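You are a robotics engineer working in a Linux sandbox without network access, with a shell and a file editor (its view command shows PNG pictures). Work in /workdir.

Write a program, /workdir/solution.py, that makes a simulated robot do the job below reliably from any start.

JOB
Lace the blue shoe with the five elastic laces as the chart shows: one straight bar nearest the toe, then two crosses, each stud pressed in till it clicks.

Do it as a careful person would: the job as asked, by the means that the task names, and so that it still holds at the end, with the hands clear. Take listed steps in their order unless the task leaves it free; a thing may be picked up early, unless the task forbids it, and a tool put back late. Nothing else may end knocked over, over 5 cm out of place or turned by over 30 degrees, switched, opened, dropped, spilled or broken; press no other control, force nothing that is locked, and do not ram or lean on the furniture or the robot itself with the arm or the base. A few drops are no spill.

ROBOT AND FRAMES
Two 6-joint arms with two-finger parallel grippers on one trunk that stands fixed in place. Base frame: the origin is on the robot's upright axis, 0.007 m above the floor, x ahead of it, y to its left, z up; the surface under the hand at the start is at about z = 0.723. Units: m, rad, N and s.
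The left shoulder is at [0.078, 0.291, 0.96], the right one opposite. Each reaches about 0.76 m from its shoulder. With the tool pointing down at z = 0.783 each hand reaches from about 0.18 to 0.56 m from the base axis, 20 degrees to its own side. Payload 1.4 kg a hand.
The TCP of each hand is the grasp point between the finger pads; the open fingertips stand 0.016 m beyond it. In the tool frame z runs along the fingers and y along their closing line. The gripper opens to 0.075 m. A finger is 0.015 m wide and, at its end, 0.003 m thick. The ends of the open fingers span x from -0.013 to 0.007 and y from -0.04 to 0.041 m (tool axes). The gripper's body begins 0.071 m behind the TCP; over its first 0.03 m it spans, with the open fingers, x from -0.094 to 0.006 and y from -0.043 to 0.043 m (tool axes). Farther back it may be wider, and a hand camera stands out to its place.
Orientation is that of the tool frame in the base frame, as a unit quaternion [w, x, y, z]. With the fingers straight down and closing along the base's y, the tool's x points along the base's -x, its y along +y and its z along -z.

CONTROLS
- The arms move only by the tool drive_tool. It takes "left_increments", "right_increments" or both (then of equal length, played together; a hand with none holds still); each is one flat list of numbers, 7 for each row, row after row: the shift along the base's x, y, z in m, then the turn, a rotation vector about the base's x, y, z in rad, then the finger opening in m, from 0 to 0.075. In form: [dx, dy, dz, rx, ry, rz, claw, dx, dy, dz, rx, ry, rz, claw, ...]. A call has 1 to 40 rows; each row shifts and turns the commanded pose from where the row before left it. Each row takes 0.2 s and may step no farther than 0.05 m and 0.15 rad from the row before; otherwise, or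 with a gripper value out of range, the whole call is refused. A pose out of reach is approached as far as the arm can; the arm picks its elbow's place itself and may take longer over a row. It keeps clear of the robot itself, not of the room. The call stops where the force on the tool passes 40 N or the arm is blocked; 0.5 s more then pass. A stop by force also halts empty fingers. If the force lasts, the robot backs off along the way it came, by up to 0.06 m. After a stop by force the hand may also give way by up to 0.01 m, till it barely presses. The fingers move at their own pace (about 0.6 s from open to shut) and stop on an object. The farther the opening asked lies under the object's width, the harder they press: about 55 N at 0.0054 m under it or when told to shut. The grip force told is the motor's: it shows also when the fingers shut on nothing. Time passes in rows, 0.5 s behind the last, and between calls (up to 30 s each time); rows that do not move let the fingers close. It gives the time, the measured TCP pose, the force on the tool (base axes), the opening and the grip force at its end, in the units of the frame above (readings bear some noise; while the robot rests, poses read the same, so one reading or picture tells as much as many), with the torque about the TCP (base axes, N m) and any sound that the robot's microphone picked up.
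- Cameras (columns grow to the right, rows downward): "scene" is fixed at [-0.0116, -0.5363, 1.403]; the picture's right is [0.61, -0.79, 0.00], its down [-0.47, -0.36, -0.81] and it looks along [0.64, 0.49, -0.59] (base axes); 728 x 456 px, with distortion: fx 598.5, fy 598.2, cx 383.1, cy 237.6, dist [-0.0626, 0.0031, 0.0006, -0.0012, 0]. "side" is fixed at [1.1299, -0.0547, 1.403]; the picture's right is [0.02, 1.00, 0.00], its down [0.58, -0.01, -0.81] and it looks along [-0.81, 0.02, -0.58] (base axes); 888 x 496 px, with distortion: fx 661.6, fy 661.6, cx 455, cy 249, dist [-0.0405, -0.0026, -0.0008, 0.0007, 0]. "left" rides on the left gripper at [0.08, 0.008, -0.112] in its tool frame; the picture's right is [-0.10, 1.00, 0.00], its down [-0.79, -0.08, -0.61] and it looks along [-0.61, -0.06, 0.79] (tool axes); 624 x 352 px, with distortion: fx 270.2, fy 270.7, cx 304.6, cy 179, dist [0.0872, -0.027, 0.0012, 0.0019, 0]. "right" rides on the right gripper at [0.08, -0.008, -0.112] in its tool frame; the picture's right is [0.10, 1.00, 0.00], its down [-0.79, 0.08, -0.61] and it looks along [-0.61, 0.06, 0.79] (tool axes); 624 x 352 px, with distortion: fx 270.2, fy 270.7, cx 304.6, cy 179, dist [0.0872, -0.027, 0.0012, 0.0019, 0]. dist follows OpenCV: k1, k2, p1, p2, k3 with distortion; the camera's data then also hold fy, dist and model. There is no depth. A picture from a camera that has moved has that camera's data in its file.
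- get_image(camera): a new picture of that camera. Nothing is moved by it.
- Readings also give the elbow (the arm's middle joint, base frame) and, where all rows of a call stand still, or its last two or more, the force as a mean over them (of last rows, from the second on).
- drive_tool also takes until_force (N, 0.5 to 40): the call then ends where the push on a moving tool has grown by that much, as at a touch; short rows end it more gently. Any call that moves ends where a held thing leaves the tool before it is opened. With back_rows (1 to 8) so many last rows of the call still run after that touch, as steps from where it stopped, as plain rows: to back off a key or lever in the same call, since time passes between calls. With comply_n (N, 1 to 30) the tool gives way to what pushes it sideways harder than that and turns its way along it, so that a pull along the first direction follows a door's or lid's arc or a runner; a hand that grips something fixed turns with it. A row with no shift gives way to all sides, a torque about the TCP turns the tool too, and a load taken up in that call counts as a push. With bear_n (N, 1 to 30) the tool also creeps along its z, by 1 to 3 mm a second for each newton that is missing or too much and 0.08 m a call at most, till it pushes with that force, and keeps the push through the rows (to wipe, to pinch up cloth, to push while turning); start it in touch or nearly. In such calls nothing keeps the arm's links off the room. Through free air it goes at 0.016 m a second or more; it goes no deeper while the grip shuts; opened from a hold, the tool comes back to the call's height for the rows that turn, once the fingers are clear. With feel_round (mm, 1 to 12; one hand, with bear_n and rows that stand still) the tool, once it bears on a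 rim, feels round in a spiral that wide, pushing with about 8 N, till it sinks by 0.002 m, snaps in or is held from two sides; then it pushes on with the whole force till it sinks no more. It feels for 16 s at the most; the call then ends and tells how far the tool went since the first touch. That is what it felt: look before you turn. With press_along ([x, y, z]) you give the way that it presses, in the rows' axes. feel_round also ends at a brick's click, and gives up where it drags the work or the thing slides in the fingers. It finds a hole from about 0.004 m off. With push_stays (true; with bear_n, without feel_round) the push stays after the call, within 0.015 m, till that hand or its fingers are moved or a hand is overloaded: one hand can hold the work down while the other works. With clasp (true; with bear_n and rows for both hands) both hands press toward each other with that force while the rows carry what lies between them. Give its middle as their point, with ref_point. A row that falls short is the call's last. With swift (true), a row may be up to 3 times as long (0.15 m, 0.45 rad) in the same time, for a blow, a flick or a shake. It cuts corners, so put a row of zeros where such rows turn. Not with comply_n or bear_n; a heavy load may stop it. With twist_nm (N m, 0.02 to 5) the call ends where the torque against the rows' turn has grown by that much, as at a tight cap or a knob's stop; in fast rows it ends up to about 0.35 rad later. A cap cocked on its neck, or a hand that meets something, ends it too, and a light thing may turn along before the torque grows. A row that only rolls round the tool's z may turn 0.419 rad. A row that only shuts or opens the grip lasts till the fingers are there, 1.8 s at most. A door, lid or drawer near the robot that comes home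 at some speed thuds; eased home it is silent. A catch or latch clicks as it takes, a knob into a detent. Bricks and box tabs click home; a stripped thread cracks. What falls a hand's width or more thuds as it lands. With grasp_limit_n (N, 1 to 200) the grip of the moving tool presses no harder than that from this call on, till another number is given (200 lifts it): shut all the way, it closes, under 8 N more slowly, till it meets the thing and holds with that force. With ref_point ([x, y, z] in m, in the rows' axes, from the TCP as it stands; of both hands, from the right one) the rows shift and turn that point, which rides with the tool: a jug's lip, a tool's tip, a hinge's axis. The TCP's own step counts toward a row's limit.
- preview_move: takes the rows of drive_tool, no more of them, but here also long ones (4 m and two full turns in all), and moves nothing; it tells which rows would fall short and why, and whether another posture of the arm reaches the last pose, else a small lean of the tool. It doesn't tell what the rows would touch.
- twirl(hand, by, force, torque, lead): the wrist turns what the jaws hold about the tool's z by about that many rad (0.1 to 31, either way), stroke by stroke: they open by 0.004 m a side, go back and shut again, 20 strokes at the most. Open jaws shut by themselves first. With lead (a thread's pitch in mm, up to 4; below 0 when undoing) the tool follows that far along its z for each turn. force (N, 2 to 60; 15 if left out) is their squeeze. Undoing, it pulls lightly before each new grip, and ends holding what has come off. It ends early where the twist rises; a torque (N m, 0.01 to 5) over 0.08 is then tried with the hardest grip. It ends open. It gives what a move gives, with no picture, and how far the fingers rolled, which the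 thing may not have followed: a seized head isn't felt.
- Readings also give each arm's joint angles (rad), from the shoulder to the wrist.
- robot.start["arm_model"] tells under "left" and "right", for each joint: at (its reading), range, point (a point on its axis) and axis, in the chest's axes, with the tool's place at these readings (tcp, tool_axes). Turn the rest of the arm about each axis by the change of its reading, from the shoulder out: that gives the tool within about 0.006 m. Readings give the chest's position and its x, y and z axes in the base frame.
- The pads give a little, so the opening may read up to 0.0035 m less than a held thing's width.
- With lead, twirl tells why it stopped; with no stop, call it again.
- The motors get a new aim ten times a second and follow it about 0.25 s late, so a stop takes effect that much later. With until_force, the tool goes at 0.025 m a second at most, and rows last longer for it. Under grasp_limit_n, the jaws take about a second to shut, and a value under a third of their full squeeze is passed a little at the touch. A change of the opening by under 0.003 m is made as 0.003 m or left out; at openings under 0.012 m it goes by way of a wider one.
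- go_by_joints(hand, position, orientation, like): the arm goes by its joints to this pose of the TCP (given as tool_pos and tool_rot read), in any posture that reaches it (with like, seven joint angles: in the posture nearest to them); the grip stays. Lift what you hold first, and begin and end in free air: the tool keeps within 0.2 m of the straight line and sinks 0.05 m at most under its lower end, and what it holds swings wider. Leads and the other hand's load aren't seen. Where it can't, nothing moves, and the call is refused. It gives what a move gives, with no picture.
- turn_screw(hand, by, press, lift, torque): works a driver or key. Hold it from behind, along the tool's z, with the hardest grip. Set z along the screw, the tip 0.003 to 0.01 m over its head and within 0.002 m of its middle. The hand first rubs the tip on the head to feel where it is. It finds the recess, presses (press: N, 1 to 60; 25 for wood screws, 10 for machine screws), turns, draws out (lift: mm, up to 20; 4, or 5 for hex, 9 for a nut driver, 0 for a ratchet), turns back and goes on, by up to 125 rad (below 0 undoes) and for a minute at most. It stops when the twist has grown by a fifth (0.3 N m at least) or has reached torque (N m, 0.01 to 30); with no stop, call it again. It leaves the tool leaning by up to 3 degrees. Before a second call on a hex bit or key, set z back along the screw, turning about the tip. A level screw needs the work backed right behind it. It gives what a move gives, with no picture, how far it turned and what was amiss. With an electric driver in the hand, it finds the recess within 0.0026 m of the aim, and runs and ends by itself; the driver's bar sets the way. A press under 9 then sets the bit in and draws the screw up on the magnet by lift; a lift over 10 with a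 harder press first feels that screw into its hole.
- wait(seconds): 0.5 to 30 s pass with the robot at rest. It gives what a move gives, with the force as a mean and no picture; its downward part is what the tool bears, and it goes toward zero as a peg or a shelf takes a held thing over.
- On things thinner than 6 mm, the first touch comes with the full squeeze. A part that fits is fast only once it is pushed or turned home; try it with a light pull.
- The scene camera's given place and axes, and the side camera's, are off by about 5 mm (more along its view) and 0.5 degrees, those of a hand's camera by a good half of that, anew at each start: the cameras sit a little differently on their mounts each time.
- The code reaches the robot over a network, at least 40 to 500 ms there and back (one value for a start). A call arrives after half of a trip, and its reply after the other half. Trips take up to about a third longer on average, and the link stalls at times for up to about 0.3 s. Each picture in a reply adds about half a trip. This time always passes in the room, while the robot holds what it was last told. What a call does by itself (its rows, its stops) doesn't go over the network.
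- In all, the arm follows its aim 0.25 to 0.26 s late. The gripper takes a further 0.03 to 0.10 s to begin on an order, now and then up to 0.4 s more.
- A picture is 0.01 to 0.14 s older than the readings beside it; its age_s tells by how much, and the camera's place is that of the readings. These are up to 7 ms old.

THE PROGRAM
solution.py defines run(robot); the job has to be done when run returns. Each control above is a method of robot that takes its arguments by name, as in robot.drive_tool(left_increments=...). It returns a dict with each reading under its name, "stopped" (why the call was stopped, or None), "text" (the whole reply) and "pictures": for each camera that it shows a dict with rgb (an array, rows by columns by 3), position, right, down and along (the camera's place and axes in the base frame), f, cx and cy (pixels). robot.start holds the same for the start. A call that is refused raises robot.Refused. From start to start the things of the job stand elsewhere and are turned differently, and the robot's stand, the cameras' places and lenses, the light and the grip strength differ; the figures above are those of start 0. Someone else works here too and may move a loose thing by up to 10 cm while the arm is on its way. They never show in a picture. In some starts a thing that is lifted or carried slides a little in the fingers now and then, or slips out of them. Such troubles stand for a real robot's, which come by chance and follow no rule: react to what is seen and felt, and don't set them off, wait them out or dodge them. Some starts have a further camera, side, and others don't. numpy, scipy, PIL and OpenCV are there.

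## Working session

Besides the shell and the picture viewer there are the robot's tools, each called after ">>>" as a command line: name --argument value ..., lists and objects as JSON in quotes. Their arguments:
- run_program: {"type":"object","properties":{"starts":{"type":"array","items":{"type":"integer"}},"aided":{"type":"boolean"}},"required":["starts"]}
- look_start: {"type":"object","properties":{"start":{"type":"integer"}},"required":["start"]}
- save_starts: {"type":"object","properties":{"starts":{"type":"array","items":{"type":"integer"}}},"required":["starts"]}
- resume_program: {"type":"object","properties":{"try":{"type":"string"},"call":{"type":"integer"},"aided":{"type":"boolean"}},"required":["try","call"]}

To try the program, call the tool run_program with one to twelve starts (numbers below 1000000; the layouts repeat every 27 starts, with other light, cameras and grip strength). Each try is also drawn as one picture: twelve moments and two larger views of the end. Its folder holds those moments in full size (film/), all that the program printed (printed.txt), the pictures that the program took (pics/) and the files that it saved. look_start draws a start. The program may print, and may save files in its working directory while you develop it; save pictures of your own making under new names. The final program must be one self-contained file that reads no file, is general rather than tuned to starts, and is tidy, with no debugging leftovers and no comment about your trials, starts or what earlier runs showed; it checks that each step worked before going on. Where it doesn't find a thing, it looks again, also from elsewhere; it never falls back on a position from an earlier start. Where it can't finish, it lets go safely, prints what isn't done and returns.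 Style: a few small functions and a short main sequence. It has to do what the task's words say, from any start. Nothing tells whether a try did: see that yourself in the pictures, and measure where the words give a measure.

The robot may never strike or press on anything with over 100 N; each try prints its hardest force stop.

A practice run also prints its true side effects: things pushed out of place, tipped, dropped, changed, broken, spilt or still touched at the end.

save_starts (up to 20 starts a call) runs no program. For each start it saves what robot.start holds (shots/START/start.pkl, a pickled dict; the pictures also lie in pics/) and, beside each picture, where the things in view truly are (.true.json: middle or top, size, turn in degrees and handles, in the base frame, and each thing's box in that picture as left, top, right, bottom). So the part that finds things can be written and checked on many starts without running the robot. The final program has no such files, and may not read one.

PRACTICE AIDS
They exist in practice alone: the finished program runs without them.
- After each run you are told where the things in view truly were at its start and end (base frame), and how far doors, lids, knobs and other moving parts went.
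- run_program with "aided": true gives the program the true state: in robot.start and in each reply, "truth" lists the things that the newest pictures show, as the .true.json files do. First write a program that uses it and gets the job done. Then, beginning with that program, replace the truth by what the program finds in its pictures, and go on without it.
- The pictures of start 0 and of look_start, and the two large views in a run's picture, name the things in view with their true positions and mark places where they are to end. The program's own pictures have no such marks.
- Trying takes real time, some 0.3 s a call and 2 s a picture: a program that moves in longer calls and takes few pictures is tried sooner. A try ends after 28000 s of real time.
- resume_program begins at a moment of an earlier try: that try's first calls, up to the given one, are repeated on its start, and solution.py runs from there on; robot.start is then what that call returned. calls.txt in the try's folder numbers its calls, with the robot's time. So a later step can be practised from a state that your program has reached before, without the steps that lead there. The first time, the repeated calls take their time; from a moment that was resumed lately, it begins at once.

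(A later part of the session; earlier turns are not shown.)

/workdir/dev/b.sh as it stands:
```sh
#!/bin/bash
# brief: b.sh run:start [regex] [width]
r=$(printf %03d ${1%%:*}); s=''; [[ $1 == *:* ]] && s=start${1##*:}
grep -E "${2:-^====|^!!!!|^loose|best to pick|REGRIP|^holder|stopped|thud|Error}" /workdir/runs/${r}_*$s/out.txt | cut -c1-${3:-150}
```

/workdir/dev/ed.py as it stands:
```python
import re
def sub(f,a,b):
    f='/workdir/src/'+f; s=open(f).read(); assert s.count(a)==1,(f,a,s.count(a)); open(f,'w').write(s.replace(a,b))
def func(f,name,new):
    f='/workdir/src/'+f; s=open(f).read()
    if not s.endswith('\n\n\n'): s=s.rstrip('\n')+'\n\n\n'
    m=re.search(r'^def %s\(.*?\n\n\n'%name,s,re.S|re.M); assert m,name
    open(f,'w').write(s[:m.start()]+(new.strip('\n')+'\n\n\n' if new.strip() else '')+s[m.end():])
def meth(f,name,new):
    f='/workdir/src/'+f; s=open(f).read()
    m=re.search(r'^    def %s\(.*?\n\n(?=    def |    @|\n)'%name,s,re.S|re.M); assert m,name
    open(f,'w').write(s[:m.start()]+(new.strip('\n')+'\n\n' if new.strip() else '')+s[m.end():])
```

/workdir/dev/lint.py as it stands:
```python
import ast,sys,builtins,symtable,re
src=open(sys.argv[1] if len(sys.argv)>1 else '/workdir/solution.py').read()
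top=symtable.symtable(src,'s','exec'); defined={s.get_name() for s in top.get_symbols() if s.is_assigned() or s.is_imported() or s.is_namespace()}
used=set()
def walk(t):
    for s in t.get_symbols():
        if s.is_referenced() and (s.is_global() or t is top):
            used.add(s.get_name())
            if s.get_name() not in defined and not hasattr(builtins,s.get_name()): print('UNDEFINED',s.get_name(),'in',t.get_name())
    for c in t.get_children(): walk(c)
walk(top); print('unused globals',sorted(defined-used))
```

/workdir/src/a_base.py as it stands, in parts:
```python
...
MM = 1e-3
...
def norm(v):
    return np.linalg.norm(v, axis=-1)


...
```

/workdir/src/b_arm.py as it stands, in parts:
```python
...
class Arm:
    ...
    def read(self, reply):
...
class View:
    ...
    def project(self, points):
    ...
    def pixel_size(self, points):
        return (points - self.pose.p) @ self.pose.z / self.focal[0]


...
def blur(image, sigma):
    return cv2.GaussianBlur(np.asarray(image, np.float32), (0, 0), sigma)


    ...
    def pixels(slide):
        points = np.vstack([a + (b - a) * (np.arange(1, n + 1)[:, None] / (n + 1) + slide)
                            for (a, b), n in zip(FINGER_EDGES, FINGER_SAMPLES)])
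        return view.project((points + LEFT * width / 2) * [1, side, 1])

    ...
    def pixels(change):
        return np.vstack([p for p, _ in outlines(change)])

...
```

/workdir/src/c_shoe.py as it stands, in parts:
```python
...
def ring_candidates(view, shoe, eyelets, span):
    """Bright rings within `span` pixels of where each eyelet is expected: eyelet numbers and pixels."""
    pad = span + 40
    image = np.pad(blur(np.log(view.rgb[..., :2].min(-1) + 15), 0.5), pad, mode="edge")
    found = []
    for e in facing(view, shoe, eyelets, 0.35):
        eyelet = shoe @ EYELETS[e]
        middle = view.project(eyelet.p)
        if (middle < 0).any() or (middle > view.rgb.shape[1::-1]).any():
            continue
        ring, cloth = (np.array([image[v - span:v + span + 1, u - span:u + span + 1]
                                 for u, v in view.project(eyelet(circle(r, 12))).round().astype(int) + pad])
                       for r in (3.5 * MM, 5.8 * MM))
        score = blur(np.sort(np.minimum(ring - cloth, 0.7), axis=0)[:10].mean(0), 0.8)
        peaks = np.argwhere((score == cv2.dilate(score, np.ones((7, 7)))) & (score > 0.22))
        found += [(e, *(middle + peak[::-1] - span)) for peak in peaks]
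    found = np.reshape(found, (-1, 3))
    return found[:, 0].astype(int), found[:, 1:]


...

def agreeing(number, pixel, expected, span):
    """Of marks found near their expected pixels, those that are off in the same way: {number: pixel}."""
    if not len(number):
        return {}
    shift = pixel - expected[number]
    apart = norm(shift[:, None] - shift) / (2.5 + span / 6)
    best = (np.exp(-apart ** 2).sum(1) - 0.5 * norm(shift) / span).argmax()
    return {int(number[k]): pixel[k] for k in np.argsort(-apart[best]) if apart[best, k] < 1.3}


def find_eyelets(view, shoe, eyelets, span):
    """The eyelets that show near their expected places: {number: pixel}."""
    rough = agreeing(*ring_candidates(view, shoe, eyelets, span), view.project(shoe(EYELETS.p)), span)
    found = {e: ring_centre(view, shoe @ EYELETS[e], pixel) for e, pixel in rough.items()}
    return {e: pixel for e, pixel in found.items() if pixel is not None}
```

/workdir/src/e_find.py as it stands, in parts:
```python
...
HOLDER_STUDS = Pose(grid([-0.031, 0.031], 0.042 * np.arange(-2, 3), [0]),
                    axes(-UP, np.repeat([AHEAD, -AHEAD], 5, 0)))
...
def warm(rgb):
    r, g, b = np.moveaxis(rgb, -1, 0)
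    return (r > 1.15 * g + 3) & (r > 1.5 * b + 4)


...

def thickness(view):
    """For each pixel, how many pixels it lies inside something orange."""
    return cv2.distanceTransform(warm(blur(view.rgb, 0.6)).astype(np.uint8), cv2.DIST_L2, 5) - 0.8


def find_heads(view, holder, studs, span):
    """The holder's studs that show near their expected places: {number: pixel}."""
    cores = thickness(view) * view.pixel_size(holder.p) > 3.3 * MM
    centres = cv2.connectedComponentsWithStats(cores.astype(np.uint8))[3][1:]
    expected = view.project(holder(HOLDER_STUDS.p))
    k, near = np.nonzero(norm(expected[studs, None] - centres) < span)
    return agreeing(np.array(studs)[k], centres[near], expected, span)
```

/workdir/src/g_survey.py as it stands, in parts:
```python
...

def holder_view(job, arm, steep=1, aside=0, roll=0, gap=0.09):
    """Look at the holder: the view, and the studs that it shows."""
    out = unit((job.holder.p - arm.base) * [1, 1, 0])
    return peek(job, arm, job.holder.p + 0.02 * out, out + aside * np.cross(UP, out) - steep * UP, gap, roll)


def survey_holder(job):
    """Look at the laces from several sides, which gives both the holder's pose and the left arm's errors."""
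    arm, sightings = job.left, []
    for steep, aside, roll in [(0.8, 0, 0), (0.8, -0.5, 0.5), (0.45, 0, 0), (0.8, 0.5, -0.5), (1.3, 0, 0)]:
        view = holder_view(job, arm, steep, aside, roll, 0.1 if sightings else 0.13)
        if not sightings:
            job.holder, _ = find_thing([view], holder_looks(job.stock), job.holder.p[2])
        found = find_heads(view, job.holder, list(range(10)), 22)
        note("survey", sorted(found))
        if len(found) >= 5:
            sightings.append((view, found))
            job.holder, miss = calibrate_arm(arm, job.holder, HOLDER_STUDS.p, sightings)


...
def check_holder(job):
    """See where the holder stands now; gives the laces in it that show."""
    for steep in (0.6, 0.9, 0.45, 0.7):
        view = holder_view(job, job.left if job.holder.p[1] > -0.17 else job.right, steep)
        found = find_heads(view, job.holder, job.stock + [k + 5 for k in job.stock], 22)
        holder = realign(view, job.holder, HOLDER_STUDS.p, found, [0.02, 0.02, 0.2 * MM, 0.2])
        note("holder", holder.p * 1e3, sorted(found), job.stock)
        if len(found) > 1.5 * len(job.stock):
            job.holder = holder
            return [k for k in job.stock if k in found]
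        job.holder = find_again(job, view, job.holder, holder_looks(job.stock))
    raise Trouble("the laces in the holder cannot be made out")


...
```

View /workdir/v/a.jpg

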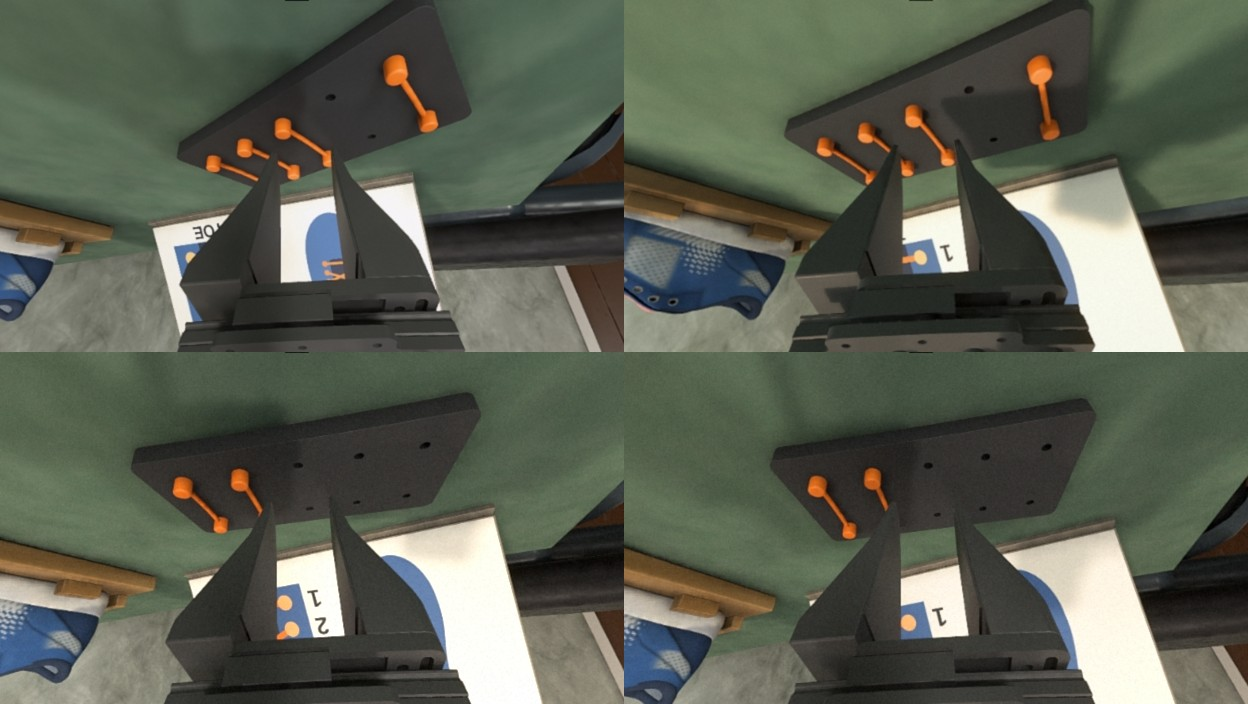

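View /workdir/runs/033_start30/film.png

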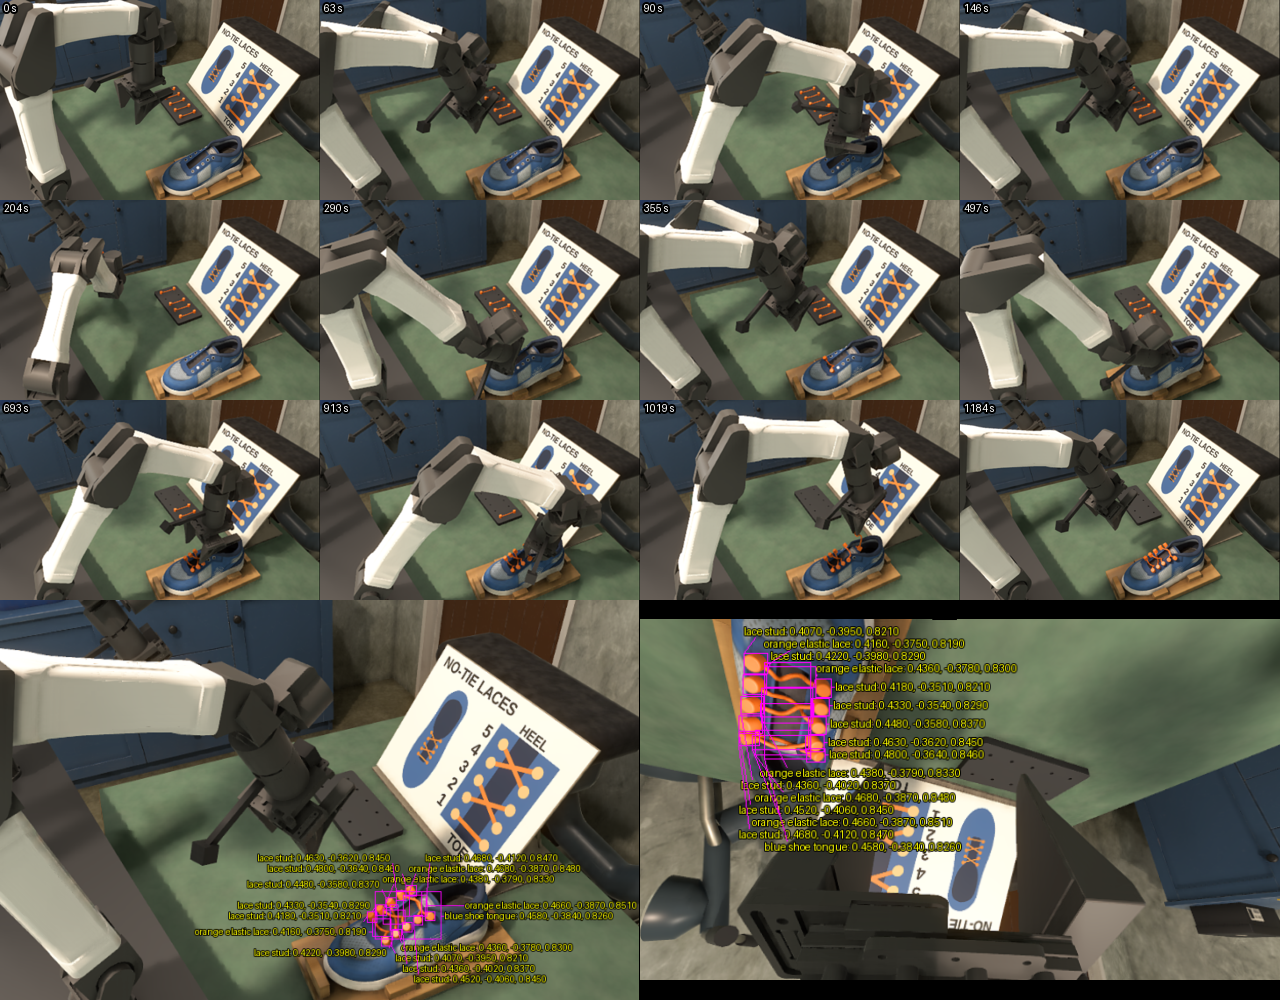

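```bash
cd /workdir && python - <<'E'
exec(open('dev/ed.py').read())
func('e_find.py','thickness','')
func('e_find.py','find_heads','''
def find_heads(view, holder, studs, span):
    """The holder's studs that show near their expected places: {number: pixel}."""
    thickness = cv2.distanceTransform(warm(blur(view.rgb, 0.6)).astype(np.uint8), cv2.DIST_L2, 5) - 0.8
    places, found = holder(HOLDER_STUDS.p), []
    for k in studs:
        cores = thickness * view.pixel_size(places[k]) > 3.3 * MM
        centres = cv2.connectedComponentsWithStats(cores.astype(np.uint8))[3][1:]
        found += [(k, *centre) for centre in centres if norm(centre - view.project(places[k])) < span]
    return agreeing(found, view.project(places), span)
''')
sub('c_shoe.py','''    found = np.reshape(found, (-1, 3))
    return found[:, 0].astype(int), found[:, 1:]
''','''    return found
''')
sub('c_shoe.py','eyelet numbers and pixels."""','(number, column, row)."""')
sub('c_shoe.py','''def agreeing(number, pixel, expected, span):
    """Of marks found near their expected pixels, those that are off in the same way: {number: pixel}."""
    if not len(number):
        return {}
''','''def agreeing(marks, expected, span):
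    """Of marks (number, column, row), those that are off their expected pixels in the same way: {number: pixel}."""
    if not marks:
        return {}
    number, pixel = np.array(marks)[:, 0].astype(int), np.array(marks)[:, 1:]
''')
sub('c_shoe.py','agreeing(*ring_candidates(','agreeing(ring_candidates(')
sub('g_survey.py','if len(found) > 1.5 * len(job.stock):','if len(found) > 1.3 * len(job.stock):')
sub('g_survey.py','''    """Look at the holder: the view, and the studs that it shows."""
''','''    """A picture of the holder, aimed at its far edge so that the fingers hide none of it."""
''')
sub('g_survey.py','job.holder.p + 0.02 * out,','job.holder.p + 0.05 * out,')
sub('g_survey.py','roll=0, gap=0.09):','roll=0, gap=0.11):')
sub('g_survey.py','0.1 if sightings else 0.13','0.11 if sightings else 0.15')
E
dev/mk.sh; python dev/lint.py; for s in 30 29 31 33; do echo == $s; dev/b.sh 33:$s "^loose|^aim|REGRIP|take hold.* [1-9]\.|snap|^shoe" 175 | sed 's/lag.*F//; s/  */ /g' | cut -c1-140; done; python dev/show.py 33:30 552-556 zoom 1
```

```text
UNDEFINED SAVED in note_resume
unused globals ['contextlib', 'time']
== 30
aim 5 [1, 2, 3, 5, 7, 9] [-0.03 -0.15 0.36] cost 0.009 home True turn [0. 0. 0.]
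 [92] r t=229.4 [-6.0, 4.1, 17.4] w 0.01 55.6 ['heard: snap']
shoe [1, 2, 3, 4, 6, 7, 8, 9] [15] [-0.23 -0.34 -0. ] -0.12 [0.24 0.08 0.25 0.05 0.03 0.17 0.34 0.07 0.68]
loose [ 7.41 -38.65 13.07] [-0.44 0.17 -0.88] [0.01 0.98 0.19] 0.952
aim 0 [0, 3] [0.05 0.31 0.5 ] cost 0.175 home True turn [0. 0. 0.]
 [126] r t=301.2 [-5.8, -1.6, 13.4] w 0.01 55.6 ['heard: snap']
shoe [1, 2, 3, 6, 7, 8, 9] [10, 15] [0.07 0.22 0. ] -0.116 [0.07 0.44 0.21 0.18 0.22 0.25 0.22 1.5 1.13]
aim 7 [1, 6, 7, 9] [ 0.2 -0.13 -0.15] cost 0.007 home True turn [0. 0. 0.]
 [190] r t=428.2 [-5.9, 7.9, 16.4] w 0.01 56.8 ['heard: snap']
shoe [1, 2, 3, 4, 6, 8, 9] [10, 15, 17] [ 0.5 -0.54 0.01] 0.066 [0.13 0.29 0.16 0.21 0.34 0.94 0.32 1.18 1.07 1.01]
loose [ 33.19 -34.35 26.38] [-0.37 0.25 -0.89] [-0.06 0.95 0.29] 0.888
aim 1 [] [0. 0. 0.] cost 0.137 home True turn [0. 0. 0.]
 [221] r t=497.1 [-3.9, -1.4, 12.2] w 0.01 55.2 ['heard: snap']
shoe [2, 3, 4, 6, 8, 9] [10, 11, 15, 17] [0.02 0.36 0. ] 0.114 [0.06 0.21 0.22 0.14 0.08 0.22 0.97 0.75 1.09 1. ]
aim 6 [2, 3] [ 0.37 -0.16 0.91] cost 0.144 home True turn [0. 0. 0.]
 [277] r t=607.9 [-11.7, 7.2, 20.5] w 0.01 56.1 ['heard: snap']
shoe [2, 3, 8, 9] [10, 11, 15, 16, 17] [0.51 0.03 0.01] 0.175 [0.13 0.17 0.18 0.21 1.05 0.7 1.06 0.6 1.51]
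loose [ 30.22 -37.33 23.03] [-0.58 0.47 -0.66] [0.24 0.88 0.41] 0.843
aim 2 [] [0. 0. 0.] cost 0.607 home True turn [ 5.97 -0.79 14.99]
 [313] r t=680.7 [-4.4, -2.3, 13.2] w 0.01 56.3 ['heard: snap']
shoe [3, 4, 8, 9] [10, 11, 12, 15, 16, 17] [0.61 0.07 0.01] -0.184 [0.14 0.2 0.2 0.26 1.05 0.61 0.59 0.99 0.72 1.47]
aim 9 [8] [ 0.16 0.09 -0.08] cost 0.045 home True turn [0. 0. 0.]
 [367] r t=792.9 [-4.2, 8.8, 17.0] w 0.01 56.5 ['heard: snap']
shoe [3, 8] [10, 11, 12, 15, 16, 17, 19] [ 1.22 -0.03 0.01] 0.3 [0.78 0.42 1.12 0.8 0.95 1.35 0.81 1.49 1.81]
loose [ 62.78 -33.87 36.89] [-0.68 0.43 -0.59] [0.24 0.89 0.38] 0.943
aim 3 [4] [-0.02 0.45 0.37] cost 1.094 home False turn [ 14.14 -14.14 -0. ]
REGRIP
loose [ 55.54 -24.6 47.12] [ 0. 0.35 -0.94] [-0.14 0.93 0.34] 0.889
aim 3 [] [0. 0. 0.] cost 0.036 home True turn [0. 0. 0.]
 [438] r t=936.4 [-5.4, -5.3, 14.4] w 0.01 55.9 ['heard: snap']
shoe [4, 8] [10, 11, 12, 13, 15, 16, 17, 19] [-1.05 -0.13 0.01] -0.15 [0.2 0.31 0.81 0.71 1.03 1.67 1.32 1.34 1.77 1.52]
aim 8 [] [0. 0. 0.] cost 0.063 home True turn [0. 0. 0.]
 [484] r t=1036.4 [-8.9, 10.8, 20.7] w 0.01 56.4 ['heard: snap']
shoe [] [10, 11, 12, 13, 15, 16, 17, 18, 19] [ 0.12 -0.18 0.01] 0.298 [1.33 1.02 1.49 2.31 1.32 0.86 1.06 0.87 0.78]
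loose [ 67.9 -32.92 37.71] [-0.72 0.51 -0.47] [0.25 0.82 0.51] 0.795
 best to take hold of the stud 1.4
aim 4 [] [0. 0. 0.] cost 1.862 home False turn [31.26 -8.38 29.21]
REGRIP
loose [ 73.88 -32.95 40.63] [-0.31 0.42 -0.85] [-0.19 0.85 0.49] 0.835
aim 4 [] [0. 0. 0.] cost 0.532 home True turn [ 5.97 0.79 -14.99]
 [547] r t=1166.1 [-7.4, -9.5, 22.2] w 0.01 56.1 ['heard: snap']
shoe [] [10, 11, 12, 13, 14, 15, 16, 17, 18, 19] [1.6 0.5 0.02] -0.224 [1.24 1.13 1.4 1.69 1.6 1.28 1.36 1.47 2.03 1.2 ]
== 29
aim 5 [1, 2, 3, 5, 7] [-0.11 -0.37 0.36] cost 0.009 home True turn [0. 0. 0.]
 [98] r t=282.3 [-5.6, 4.5, 14.2] w 0.01 51.8 ['heard: snap']
shoe [0, 1, 2, 3, 4, 6, 7, 8, 9] [15] [-0.33 -0.09 -0. ] -0.26 [0.23 0.08 0.04 0.28 0.18 0.27 0.47 0.2 0.21 0.38]
loose [ 2.38 -38.23 11.9 ] [-0.56 0.34 -0.75] [0.09 0.93 0.35] 0.928
aim 0 [0] [0.08 0.56 0.45] cost 0.197 home True turn [0. 0. 0.]
 [128] r t=363.8 [-1.0, -1.1, 11.5] w 0.01 52.1 ['heard: snap']
shoe [1, 2, 3, 4, 6, 7, 8, 9] [10, 15] [ 0.19 -0.11 0. ] -0.053 [0.28 0.29 0.19 0.28 0.22 0.25 0.17 0.17 0.69 0.72]
aim 7 [6, 7, 9] [ 0.33 0.04 -0.24] cost 0.012 home True turn [0. 0. 0.]
 [182] r t=497.7 [-6.7, 7.2, 14.9] w 0.01 52.6 ['heard: snap']
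shoe [2, 3, 4, 6, 8, 9] [10, 15, 17] [ 0.48 -0.29 0. ] 0.136 [0.09 0.24 0.19 0.18 0.25 0.07 0.95 0.7 0.57]
loose [ 22.68 -34.84 19.39] [ 0.94 -0.04 0.33] [-0.06 0.96 0.28] 0.975
 best to take hold of the stud 1.643
aim 1 [1, 6, 8, 9] [0.29 0.41 0.16] cost 1.229 home False turn [-14.14 -14.14 0. ]
REGRIP
loose [ 15.88 -18.83 28.37] [ 0.7 -0.21 -0.68] [-0.69 -0.45 -0.57] 0.903
aim 1 [2, 3, 4, 6, 8, 9] [0.39 0.11 0.81] cost 0.542 home True turn [ 5.97 0.79 -14.99]
 [239] r t=650.9 [-5.3, -0.6, 14.7] w 0.01 52.1 ['heard: snap']
shoe [2, 3, 4, 6, 8, 9] [10, 11, 15, 17] [-0.34 -0.13 0. ] 0.207 [0.28 0.1 0.21 0.13 0.14 0.11 1.24 1.16 0.68 0.49]
aim 6 [3] [ 0.28 -0.13 0.79] cost 0.086 home True turn [0. 0. 0.]
 [298] r t=795.2 [-6.4, 6.8, 18.1] w 0.01 52.3 ['heard: snap']
shoe [2, 3, 4, 8, 9] [10, 11, 15, 16, 17] [ 0.62 -0.38 0. ] 0.11 [0.11 0.18 0.09 0.24 0.18 0.92 0.69 0.9 0.05 0.46]
loose [ 32.66 -36.35 24.58] [-0.55 0.47 -0.69] [-0.05 0.81 0.59] 0.882
aim 2 [] [0. 0. 0.] cost 0.333 home True turn [0. 0. 0.]
 [330] r t=880.0 [-6.4, -4.4, 15.3] w 0.01 51.6 ['heard: snap']
shoe [3, 4, 8, 9] [10, 11, 12, 15, 16, 17] [0.46 0.36 0. ] -0.102 [0.18 0.15 0.29 0.19 0.98 1.38 1.45 1.07 0.67 0.7 ]
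== 31
 best to take hold of the stud 1.0
aim 0 [0, 2, 3, 6, 7] [-0.04 0.13 0.16] cost 0.018 home True turn [0. 0. 0.]
 [93] r t=232.0 [-6.4, -0.4, 15.9] w 0.01 54.5 ['heard: snap']
shoe [1, 2, 3, 4, 5, 6, 7, 8, 9] [10] [ 0.17 -0.08 -0. ] 0.084 [0.38 0.04 0.08 0.17 0.32 0.27 0.4 0.33 0.43 1.65]
loose [ 1.98 39.12 11.72] [-0.49 -0.35 -0.79] [ 0.15 -0.93 0.33] 0.919
aim 5 [1, 2, 5] [-0.49 -0.1 0.59] cost 0.141 home True turn [0. 0. 0.]
 [128] r t=305.8 [-4.5, 4.5, 18.8] w 0.01 55.5 ['heard: snap']
shoe [1, 2, 3, 4, 6, 7, 8, 9] [10, 15] [ 0.12 -0.06 0. ] 0.467 [0.27 0.16 0.14 0.35 0.08 0.08 0.21 0.17 0.75 1.17]
== 33
 best to take hold of the stud 1.044
aim 0 [0, 2, 3, 6] [-0.19 0.03 0.4 ] cost 0.015 home True turn [0. 0. 0.]
 [92] r t=233.3 [-9.8, -2.6, 19.8] w 0.01 52.5 ['heard: snap']
shoe [1, 2, 3, 4, 5, 6, 7, 8, 9] [10] [ 1.16 -0.21 0.01] 0.149 [1. 0.24 0.11 0.29 0.55 0.42 0.3 0.21 0.29 1.06]
loose [-1.25 38.71 11.13] [-0.58 -0.32 -0.75] [ 0.12 -0.94 0.31] 1.02
aim 5 [] [0. 0. 0.] cost 0.688 home True turn [0. 6. 0.]
 [127] r t=308.6 [-6.1, 3.6, 19.4] w 0.01 52.5 ['heard: snap']
shoe [1, 2, 3, 4, 6, 7, 8, 9] [10, 15] [-0.19 -1.1 0.01] 0.441 [0.77 0.18 0.43 0.03 0.57 0.24 0.09 0.35 0.5 2.34]
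1
```

View /workdir/v/a.jpg

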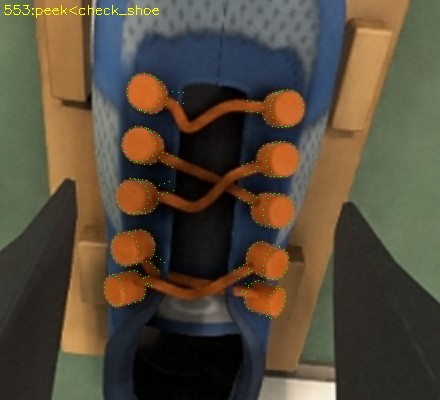

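```bash
cd /workdir && cp -r src bak/src_034 && cat > dev/sum.py <<'E'
# usage: sum.py run -> one line per start
import sys,glob,re
for d in sorted(glob.glob(f'/workdir/runs/{int(sys.argv[1]):03d}_*'),key=lambda d:int(d.split('start')[-1])):
    out=[]; st=None
    for l in open(d+'/out.txt'):
        if l.startswith('pressed'): st=re.findall(r'-?[\d.]+',l)[:2]; out[-1:]=[out[-1].split('@')[0]+'@'+st[1].rstrip('.')+('r' if float(st[0]) else '')]
        if l.startswith('aim'): out.append(l.split()[1]+('' if 'home True' in l else 's')+('(%.1f)'%c if (c:=float(l.split('cost')[1].split()[0]))>1.5 else ''))
        if l.startswith('!!!!'): out.append('!['+l[13:].strip()[:60]+']')
        for k in('thud','left the tool','REFUSED','Error'):
            if k in l: out.append('<'+k+'>')
        if l.startswith('  [') and re.search(r'\] w \S+ \S+ [a-z]',l): out.append('<stop:'+re.search(r'\] w \S+ \S+ (.{0,20})',l)[1]+'>')
    print(d.split('_')[-1],' '.join(out))
E
python dev/sum.py 33
```

```text
start29 5@24 0@24 7@24 1s 1@24 6@31 2@31 ![the laces in the holder cannot be made out check_holder<take] ![the laces in the holder cannot be made out check_holder<take] ![the laces in the holder cannot be made out check_holder<take] ![the laces in the holder cannot be made out check_holder<take] ![the laces in the holder cannot be made out check_holder<take] ![the laces in the holder cannot be made out check_holder<take] <Error> <Error>
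start30 5@24 0@24 7@24 1@24 6@31 2@24 9@24 3s 3@24 8@31 4s(1.9) 4@31
start31 0@24 5@31 ![the laces in the holder cannot be made out check_holder<take] ![the laces in the holder cannot be made out check_holder<take] ![the laces in the holder cannot be made out check_holder<take] ![the laces in the holder cannot be made out check_holder<take] ![the laces in the holder cannot be made out check_holder<take] ![the laces in the holder cannot be made out check_holder<take] <Error> <Error>
start33 0@24 5@31 ![the laces in the holder cannot be made out check_holder<take] ![the laces in the holder cannot be made out check_holder<take] ![the laces in the holder cannot be made out check_holder<take] ![the laces in the holder cannot be made out check_holder<take] ![the laces in the holder cannot be made out check_holder<take] ![the laces in the holder cannot be made out check_holder<take] <Error> <Error>
```

>>> run_program --starts '[31,33,2,34,35,36,37,40]' --aided true

```text
start 31: the program ran to its end; ended at 1404 s after 671 calls; force stops 0; side effects: none; picture: runs/034_start31/film.png
truly, at the start (base frame, m): orange elastic lace middle [0.565, 0.062, 0.74]; lace stud middle [0.534, 0.061, 0.74], turned -89.0 degrees; lace stud middle [0.596, 0.062, 0.74], turned 91.0 degrees; orange elastic lace middle [0.566, 0.02, 0.74]; lace stud middle [0.535, 0.019, 0.74], turned -89.0 degrees; lace stud middle [0.597, 0.02, 0.74], turned 91.0 degrees; orange elastic lace middle [0.567, -0.022, 0.74]; lace stud middle [0.536, -0.023, 0.74], turned -89.0 degrees; lace stud middle [0.598, -0.022, 0.74], turned 91.0 degrees; orange elastic lace middle [0.568, -0.064, 0.74]; lace stud middle [0.537, -0.065, 0.74], turned -89.0 degrees; lace stud middle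 [0.599, -0.064, 0.74], turned 91.0 degrees; orange elastic lace middle [0.569, -0.106, 0.74]; lace stud middle [0.538, -0.107, 0.74], turned -89.0 degrees; lace stud middle [0.6, -0.106, 0.74], turned 91.0 degrees; blue shoe tongue middle [0.413, -0.471, 0.824], turned to -6.5 degrees (shut -43.0, open 0.0)
truly, at the end (base frame, m): orange elastic lace middle [0.369, -0.45, 0.815]; lace stud middle [0.376, -0.431, 0.818], turned 180.0 degrees; lace stud middle [0.359, -0.473, 0.819], turned -3.0 degrees; orange elastic lace middle [0.389, -0.461, 0.827]; lace stud middle [0.39, -0.436, 0.826], turned -167.0 degrees; lace stud middle [0.388, -0.484, 0.834], turned 7.0 degrees; orange elastic lace middle [0.393, -0.462, 0.832]; lace stud middle [0.405, -0.441, 0.834], turned 161.0 degrees; lace stud middle [0.374, -0.479, 0.826], turned -44.0 degrees; orange elastic lace middle [0.417, -0.473, 0.844]; lace stud middle [0.42, -0.448, 0.842], turned 179.0 degrees; lace stud middle [0.418, -0.498, 0.844], turned 1.0 degrees; orange elastic lace middle [0.416, -0.468, 0.847]; lace stud middle [0.436, -0.452, 0.844], turned 161.0 degrees; lace stud middle [0.403, -0.49, 0.842], turned -40.0 degrees; blue shoe tongue middle [0.412, -0.469, 0.824], turned to -6.4 degrees (shut -43.0, open 0.0)
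truly, parts that move: blue shoe tongue turns from -43 (shut) to 0 (open) degrees: -6.5 at the start, -6.5 to -6.4 on the way, -6.4 at the end
Trying again: the right hand holds no stud.
Trying again: the right hand holds no stud.
Trying again: the right hand holds no stud.

start 33: the program ran to its end; ended at 1199 s after 562 calls; force stops 0; side effects: elastic a is still touched; picture: runs/034_start33/film.png
truly, at the start (base frame, m): orange elastic lace middle [0.601, 0.125, 0.753]; lace stud middle [0.57, 0.128, 0.753], turned -96.0 degrees; lace stud middle [0.632, 0.122, 0.753], turned 84.0 degrees; orange elastic lace middle [0.597, 0.083, 0.753]; lace stud middle [0.566, 0.087, 0.753], turned -96.0 degrees; lace stud middle [0.628, 0.08, 0.753], turned 84.0 degrees; orange elastic lace middle [0.593, 0.042, 0.753]; lace stud middle [0.562, 0.045, 0.753], turned -96.0 degrees; lace stud middle [0.623, 0.039, 0.753], turned 84.0 degrees; orange elastic lace middle [0.588, 0.0, 0.753]; lace stud middle [0.558, 0.003, 0.753], turned -96.0 degrees; lace stud middle [0.619, -0.003, 0.753], turned 84.0 degrees; orange elastic lace middle [0.584, -0.042, 0.753]; lace stud middle [0.554, -0.039, 0.753], turned -96.0 degrees; lace stud middle [0.615, -0.045, 0.753], turned 84.0 degrees; blue shoe tongue middle [0.562, -0.316, 0.837], turned to -6.5 degrees (shut -43.0, open 0.0)
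truly, at the end (base frame, m): orange elastic lace middle [0.511, -0.32, 0.83]; lace stud middle [0.517, -0.298, 0.832], turned 155.0 degrees; lace stud middle [0.52, -0.343, 0.832], turned 4.0 degrees; orange elastic lace middle [0.539, -0.319, 0.842]; lace stud middle [0.533, -0.296, 0.839], turned -129.0 degrees; lace stud middle [0.551, -0.342, 0.848], turned 29.0 degrees; orange elastic lace middle [0.539, -0.311, 0.842]; lace stud middle [0.543, -0.281, 0.835], turned 109.0 degrees; lace stud middle [0.536, -0.342, 0.839], turned -20.0 degrees; orange elastic lace middle [0.588, 0.0, 0.753]; lace stud middle [0.557, 0.003, 0.753], turned -96.0 degrees; lace stud middle [0.619, -0.003, 0.753], turned 84.0 degrees; orange elastic lace middle [0.584, -0.042, 0.753]; lace stud middle [0.553, -0.039, 0.753], turned -96.0 degrees; lace stud middle [0.615, -0.045, 0.753], turned 84.0 degrees; blue shoe tongue middle [0.566, -0.317, 0.837], turned to -6.5 degrees (shut -43.0, open 0.0)
truly, parts that move: blue shoe tongue turns from -43 (shut) to 0 (open) degrees: -6.5 at the start, -6.6 to -6.5 on the way, -6.5 at the end
Trying again: the right hand holds no stud.
Trying again: the right hand holds no stud.
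Trying again: the right hand holds no stud.
Trying again: the right hand holds no stud.
Trying again: the right hand holds no stud.
Trying again: the right hand holds no stud.
_TROUBLES', 5): raise RuntimeError('enough')
                                                       ^^^^^^^^^^^^^^^^^^^^^^^^^^^^
RuntimeError: enough

start 2: the program ran to its end; ended at 1450 s after 702 calls; force stops 1, the hardest at 41 N; side effects: none; picture: runs/034_start2/film.png
truly, at the start (base frame, m): orange elastic lace middle [0.664, 0.247, 0.754]; lace stud middle [0.637, 0.263, 0.754], turned -121.0 degrees; lace stud middle [0.69, 0.231, 0.754], turned 59.0 degrees; orange elastic lace middle [0.642, 0.211, 0.754]; lace stud middle [0.616, 0.227, 0.754], turned -121.0 degrees; lace stud middle [0.669, 0.195, 0.754], turned 59.0 degrees; orange elastic lace middle [0.621, 0.175, 0.754]; lace stud middle [0.594, 0.191, 0.754], turned -121.0 degrees; lace stud middle [0.647, 0.159, 0.754], turned 59.0 degrees; orange elastic lace middle [0.599, 0.139, 0.754]; lace stud middle [0.573, 0.155, 0.754], turned -121.0 degrees; lace stud middle [0.626, 0.123, 0.754], turned 59.0 degrees; orange elastic lace middle [0.578, 0.103, 0.754]; lace stud middle [0.551, 0.118, 0.754], turned -121.0 degrees; lace stud middle [0.604, 0.087, 0.754], turned 59.0 degrees; blue shoe tongue middle [0.481, -0.193, 0.838], turned to -6.5 degrees (shut -43.0, open 0.0)
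truly, at the end (base frame, m): orange elastic lace middle [0.495, -0.199, 0.861]; lace stud middle [0.496, -0.224, 0.858], turned 8.0 degrees; lace stud middle [0.49, -0.173, 0.857], turned -175.0 degrees; orange elastic lace middle [0.494, -0.196, 0.858]; lace stud middle [0.479, -0.218, 0.857], turned -44.0 degrees; lace stud middle [0.507, -0.174, 0.858], turned 146.0 degrees; orange elastic lace middle [0.462, -0.19, 0.843]; lace stud middle [0.464, -0.214, 0.849], turned 11.0 degrees; lace stud middle [0.459, -0.166, 0.84], turned -172.0 degrees; orange elastic lace middle [0.442, -0.186, 0.83]; lace stud middle [0.434, -0.206, 0.832], turned -22.0 degrees; lace stud middle [0.445, -0.162, 0.832], turned 166.0 degrees; orange elastic lace middle [0.463, -0.189, 0.841]; lace stud middle [0.449, -0.21, 0.84], turned -36.0 degrees; lace stud middle [0.475, -0.169, 0.848], turned 141.0 degrees; blue shoe tongue middle [0.486, -0.195, 0.838], turned to -6.8 degrees (shut -43.0, open 0.0)
truly, parts that move: blue shoe tongue turns from -43 (shut) to 0 (open) degrees: -6.5 at the start, -6.8 to -6.5 on the way, -6.8 at the end
Trying again: the right hand holds no stud.
Trying again: the right hand holds no stud.
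Trying again: the right hand holds no stud.
Trying again: the stud is not where it was.

start 34: the program ran to its end; ended at 1370 s after 679 calls; force stops 1, the hardest at 85 N; side effects: none; picture: runs/034_start34/film.png
truly, at the start (base frame, m): orange elastic lace middle [0.601, 0.067, 0.744]; lace stud middle [0.57, 0.071, 0.744], turned -98.0 degrees; lace stud middle [0.631, 0.062, 0.744], turned 82.0 degrees; orange elastic lace middle [0.595, 0.025, 0.744]; lace stud middle [0.564, 0.029, 0.744], turned -98.0 degrees; lace stud middle [0.625, 0.02, 0.744], turned 82.0 degrees; orange elastic lace middle [0.589, -0.017, 0.744]; lace stud middle [0.558, -0.012, 0.744], turned -98.0 degrees; lace stud middle [0.619, -0.021, 0.744], turned 82.0 degrees; orange elastic lace middle [0.583, -0.058, 0.744]; lace stud middle [0.552, -0.054, 0.744], turned -98.0 degrees; lace stud middle [0.613, -0.063, 0.744], turned 82.0 degrees; orange elastic lace middle [0.576, -0.1, 0.744]; lace stud middle [0.546, -0.095, 0.744], turned -98.0 degrees; lace stud middle [0.607, -0.104, 0.744], turned 82.0 degrees; blue shoe tongue middle [0.471, -0.345, 0.828], turned to -6.5 degrees (shut -43.0, open 0.0)
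truly, at the end (base frame, m): orange elastic lace middle [0.417, -0.333, 0.821]; lace stud middle [0.419, -0.355, 0.822], turned -13.0 degrees; lace stud middle [0.427, -0.311, 0.822], turned 170.0 degrees; orange elastic lace middle [0.447, -0.337, 0.831]; lace stud middle [0.434, -0.357, 0.831], turned -48.0 degrees; lace stud middle [0.457, -0.316, 0.838], turned 141.0 degrees; orange elastic lace middle [0.448, -0.337, 0.833]; lace stud middle [0.448, -0.361, 0.839], turned -5.0 degrees; lace stud middle [0.442, -0.314, 0.83], turned -168.0 degrees; orange elastic lace middle [0.474, -0.34, 0.848]; lace stud middle [0.464, -0.364, 0.847], turned -34.0 degrees; lace stud middle [0.49, -0.321, 0.848], turned 149.0 degrees; orange elastic lace middle [0.473, -0.347, 0.845]; lace stud middle [0.468, -0.377, 0.838], turned 56.0 degrees; lace stud middle [0.473, -0.319, 0.846], turned -173.0 degrees; blue shoe tongue middle [0.47, -0.342, 0.826], turned to -8.8 degrees (shut -43.0, open 0.0)
truly, parts that move: blue shoe tongue turns from -43 (shut) to 0 (open) degrees: -6.5 at the start, -11.1 to -6.5 on the way, -8.8 at the end
Trying again: the right hand holds no stud.
Trying again: the right hand holds no stud.
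Trying again: the loose stud cannot be made out.
Trying again: the loose stud cannot be made out.
Trying again: the loose stud cannot be made out.
Trying again: the loose stud cannot be made out.
_TROUBLES', 5): raise RuntimeError('enough')
                                                       ^^^^^^^^^^^^^^^^^^^^^^^^^^^^
RuntimeError: enough

start 35: the program ran to its end; ended at 1037 s after 505 calls; force stops 0; side effects: none; picture: runs/034_start35/film.png
truly, at the start (base frame, m): orange elastic lace middle [0.563, 0.218, 0.737]; lace stud middle [0.532, 0.217, 0.737], turned -89.0 degrees; lace stud middle [0.594, 0.218, 0.737], turned 91.0 degrees; orange elastic lace middle [0.563, 0.176, 0.737]; lace stud middle [0.532, 0.175, 0.737], turned -89.0 degrees; lace stud middle [0.594, 0.176, 0.737], turned 91.0 degrees; orange elastic lace middle [0.564, 0.134, 0.737]; lace stud middle [0.533, 0.133, 0.737], turned -89.0 degrees; lace stud middle [0.595, 0.134, 0.737], turned 91.0 degrees; orange elastic lace middle [0.564, 0.092, 0.737]; lace stud middle [0.533, 0.091, 0.737], turned -89.0 degrees; lace stud middle [0.595, 0.092, 0.737], turned 91.0 degrees; orange elastic lace middle [0.565, 0.05, 0.737]; lace stud middle [0.534, 0.049, 0.737], turned -89.0 degrees; lace stud middle [0.596, 0.05, 0.737], turned 91.0 degrees; blue shoe tongue middle [0.53, -0.332, 0.821], turned to -6.5 degrees (shut -43.0, open 0.0)
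truly, at the end (base frame, m): orange elastic lace middle [0.485, -0.338, 0.812]; lace stud middle [0.483, -0.317, 0.815], turned -177.0 degrees; lace stud middle [0.489, -0.361, 0.815], turned 7.0 degrees; orange elastic lace middle [0.509, -0.337, 0.824]; lace stud middle [0.498, -0.314, 0.822], turned -144.0 degrees; lace stud middle [0.52, -0.357, 0.831], turned 34.0 degrees; orange elastic lace middle [0.513, -0.336, 0.828]; lace stud middle [0.513, -0.312, 0.831], turned -176.0 degrees; lace stud middle [0.504, -0.359, 0.823], turned -16.0 degrees; orange elastic lace middle [0.539, -0.333, 0.841]; lace stud middle [0.528, -0.31, 0.839], turned -149.0 degrees; lace stud middle [0.552, -0.355, 0.841], turned 27.0 degrees; orange elastic lace middle [0.565, 0.05, 0.737]; lace stud middle [0.534, 0.049, 0.737], turned -89.0 degrees; lace stud middle [0.596, 0.05, 0.737], turned 91.0 degrees; lace holder middle [0.563, 0.134, 0.727], turned -89.0 degrees
truly, parts that move: blue shoe tongue turns from -43 (shut) to 0 (open) degrees: -6.5 at the start, -6.7 to -6.5 on the way, -6.5 at the end
Trying again: the stud is not where it was.
Trying again: the laces in the holder cannot be made out.
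Trying again: the laces in the holder cannot be made out.
Trying again: the laces in the holder cannot be made out.
Trying again: the laces in the holder cannot be made out.
Trying again: the laces in the holder cannot be made out.
_TROUBLES', 5): raise RuntimeError('enough')
                                                       ^^^^^^^^^^^^^^^^^^^^^^^^^^^^
RuntimeError: enough

start 36: the program ran to its end; ended at 1215 s after 593 calls; force stops 0; side effects: none; picture: runs/034_start36/film.png
truly, at the start (base frame, m): orange elastic lace middle [0.591, 0.048, 0.754]; lace stud middle [0.561, 0.056, 0.754], turned -105.0 degrees; lace stud middle [0.621, 0.04, 0.754], turned 75.0 degrees; orange elastic lace middle [0.58, 0.008, 0.754]; lace stud middle [0.55, 0.016, 0.754], turned -105.0 degrees; lace stud middle [0.61, 0.0, 0.754], turned 75.0 degrees; orange elastic lace middle [0.569, -0.033, 0.754]; lace stud middle [0.539, -0.025, 0.754], turned -105.0 degrees; lace stud middle [0.599, -0.041, 0.754], turned 75.0 degrees; orange elastic lace middle [0.559, -0.073, 0.754]; lace stud middle [0.529, -0.065, 0.754], turned -105.0 degrees; lace stud middle [0.588, -0.081, 0.754], turned 75.0 degrees; orange elastic lace middle [0.548, -0.114, 0.754]; lace stud middle [0.518, -0.106, 0.754], turned -105.0 degrees; lace stud middle [0.578, -0.122, 0.754], turned 75.0 degrees; blue shoe tongue middle [0.481, -0.408, 0.838], turned to -6.5 degrees (shut -43.0, open 0.0)
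truly, at the end (base frame, m): orange elastic lace middle [0.439, -0.393, 0.829]; lace stud middle [0.432, -0.413, 0.833], turned -21.0 degrees; lace stud middle [0.448, -0.371, 0.832], turned 164.0 degrees; orange elastic lace middle [0.462, -0.399, 0.842]; lace stud middle [0.446, -0.418, 0.841], turned -47.0 degrees; lace stud middle [0.476, -0.381, 0.849], turned 134.0 degrees; orange elastic lace middle [0.463, -0.401, 0.844]; lace stud middle [0.46, -0.424, 0.85], turned -2.0 degrees; lace stud middle [0.462, -0.376, 0.841], turned -176.0 degrees; orange elastic lace middle [0.485, -0.408, 0.858]; lace stud middle [0.475, -0.429, 0.857], turned 55.0 degrees; lace stud middle [0.508, -0.391, 0.858], turned 140.0 degrees; orange elastic lace middle [0.492, -0.413, 0.861]; lace stud middle [0.491, -0.438, 0.858], turned -21.0 degrees; lace stud middle [0.491, -0.387, 0.857], turned 179.0 degrees; blue shoe tongue middle [0.484, -0.408, 0.839], turned to -6.3 degrees (shut -43.0, open 0.0)
truly, parts that move: blue shoe tongue turns from -43 (shut) to 0 (open) degrees: -6.5 at the start, -6.6 to -6.2 on the way, -6.3 at the end
Trying again: the right hand holds no stud.

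start 37: the program ran to its end; ended at 939 s after 418 calls; force stops 0; side effects: none; picture: runs/034_start37/film.png
truly, at the start (base frame, m): orange elastic lace middle [0.578, 0.19, 0.743]; lace stud middle [0.548, 0.185, 0.743], turned -81.0 degrees; lace stud middle [0.609, 0.195, 0.743], turned 99.0 degrees; orange elastic lace middle [0.585, 0.148, 0.743]; lace stud middle [0.554, 0.143, 0.743], turned -81.0 degrees; lace stud middle [0.615, 0.153, 0.743], turned 99.0 degrees; orange elastic lace middle [0.592, 0.107, 0.743]; lace stud middle [0.561, 0.102, 0.743], turned -81.0 degrees; lace stud middle [0.622, 0.112, 0.743], turned 99.0 degrees; orange elastic lace middle [0.598, 0.065, 0.743]; lace stud middle [0.568, 0.061, 0.743], turned -81.0 degrees; lace stud middle [0.629, 0.07, 0.743], turned 99.0 degrees; orange elastic lace middle [0.605, 0.024, 0.743]; lace stud middle [0.574, 0.019, 0.743], turned -81.0 degrees; lace stud middle [0.636, 0.029, 0.743], turned 99.0 degrees; blue shoe tongue middle [0.514, -0.325, 0.827], turned to -6.5 degrees (shut -43.0, open 0.0)
truly, at the end (base frame, m): orange elastic lace middle [0.476, -0.325, 0.818]; lace stud middle [0.476, -0.303, 0.821], turned -176.0 degrees; lace stud middle [0.479, -0.348, 0.821], turned 2.0 degrees; orange elastic lace middle [0.498, -0.326, 0.829]; lace stud middle [0.491, -0.302, 0.829], turned -155.0 degrees; lace stud middle [0.509, -0.347, 0.838], turned 37.0 degrees; orange elastic lace middle [0.497, -0.319, 0.828]; lace stud middle [0.494, -0.289, 0.824], turned -163.0 degrees; lace stud middle [0.494, -0.348, 0.83], turned -19.0 degrees; orange elastic lace middle [0.598, 0.065, 0.743]; lace stud middle [0.568, 0.06, 0.743], turned -81.0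 degrees; lace stud middle [0.629, 0.07, 0.743], turned 99.0 degrees; orange elastic lace middle [0.605, 0.024, 0.743]; lace stud middle [0.574, 0.019, 0.743], turned -81.0 degrees; lace stud middle [0.636, 0.029, 0.743], turned 99.0 degrees; blue shoe tongue middle [0.524, -0.323, 0.827], turned to -6.6 degrees (shut -43.0, open 0.0)
truly, parts that move: blue shoe tongue turns from -43 (shut) to 0 (open) degrees: -6.5 at the start, -6.6 to -6.5 on the way, -6.6 at the end
Trying again: the right hand holds no stud.
Trying again: the right hand holds no stud.
Trying again: the loose stud cannot be made out.
Trying again: the loose stud cannot be made out.
Trying again: the loose stud cannot be made out.
Trying again: the loose stud cannot be made out.
_TROUBLES', 5): raise RuntimeError('enough')
                                                       ^^^^^^^^^^^^^^^^^^^^^^^^^^^^
RuntimeError: enough

start 40: the program ran to its end; ended at 1156 s after 561 calls; force stops 0; side effects: elastic b is still touched; elastic is still touched; picture: runs/034_start40/film.png
truly, at the start (base frame, m): orange elastic lace middle [0.676, 0.137, 0.752]; lace stud middle [0.646, 0.145, 0.752], turned -106.0 degrees; lace stud middle [0.706, 0.128, 0.752], turned 74.0 degrees; orange elastic lace middle [0.665, 0.097, 0.752]; lace stud middle [0.635, 0.105, 0.752], turned -106.0 degrees; lace stud middle [0.694, 0.088, 0.752], turned 74.0 degrees; orange elastic lace middle [0.653, 0.056, 0.752]; lace stud middle [0.623, 0.065, 0.752], turned -106.0 degrees; lace stud middle [0.683, 0.048, 0.752], turned 74.0 degrees; orange elastic lace middle [0.641, 0.016, 0.752]; lace stud middle [0.612, 0.024, 0.752], turned -106.0 degrees; lace stud middle [0.671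, 0.007, 0.752], turned 74.0 degrees; orange elastic lace middle [0.63, -0.025, 0.752]; lace stud middle [0.6, -0.016, 0.752], turned -106.0 degrees; lace stud middle [0.659, -0.033, 0.752], turned 74.0 degrees; blue shoe tongue middle [0.519, -0.367, 0.836], turned to -6.5 degrees (shut -43.0, open 0.0)
truly, at the end (base frame, m): orange elastic lace middle [0.476, -0.361, 0.837]; lace stud middle [0.467, -0.381, 0.834], turned -29.0 degrees; lace stud middle [0.476, -0.338, 0.842], turned 162.0 degrees; orange elastic lace middle [0.494, -0.365, 0.847]; lace stud middle [0.482, -0.386, 0.842], turned -33.0 degrees; lace stud middle [0.505, -0.347, 0.859], turned 136.0 degrees; orange elastic lace middle [0.488, -0.367, 0.848]; lace stud middle [0.496, -0.391, 0.85], turned 17.0 degrees; lace stud middle [0.491, -0.342, 0.85], turned -173.0 degrees; orange elastic lace middle [0.527, -0.363, 0.863]; lace stud middle [0.508, -0.377, 0.853], turned 103.0 degrees; lace stud middle [0.541, -0.347, 0.878], turned -112.0 degrees; orange elastic lace middle [0.629, -0.024, 0.752]; lace stud middle [0.6, -0.016, 0.752], turned -106.0 degrees; lace stud middle [0.659, -0.033, 0.752], turned 74.0 degrees; blue shoe tongue middle [0.518, -0.37, 0.844], turned to -7.0 degrees (shut -43.0, open 0.0)
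truly, parts that move: blue shoe tongue turns from -43 (shut) to 0 (open) degrees: -6.5 at the start, -7.4 to -6.5 on the way, -7 at the end
Trying again: the right hand cannot reach there.
Trying again: the right hand cannot reach there.
Trying again: the right hand cannot reach there.
Trying again: the right hand cannot reach there.
Trying again: the right hand cannot reach there.
Trying again: the right hand cannot reach there.
_TROUBLES', 5): raise RuntimeError('enough')
                                                       ^^^^^^^^^^^^^^^^^^^^^^^^^^^^
RuntimeError: enough
```

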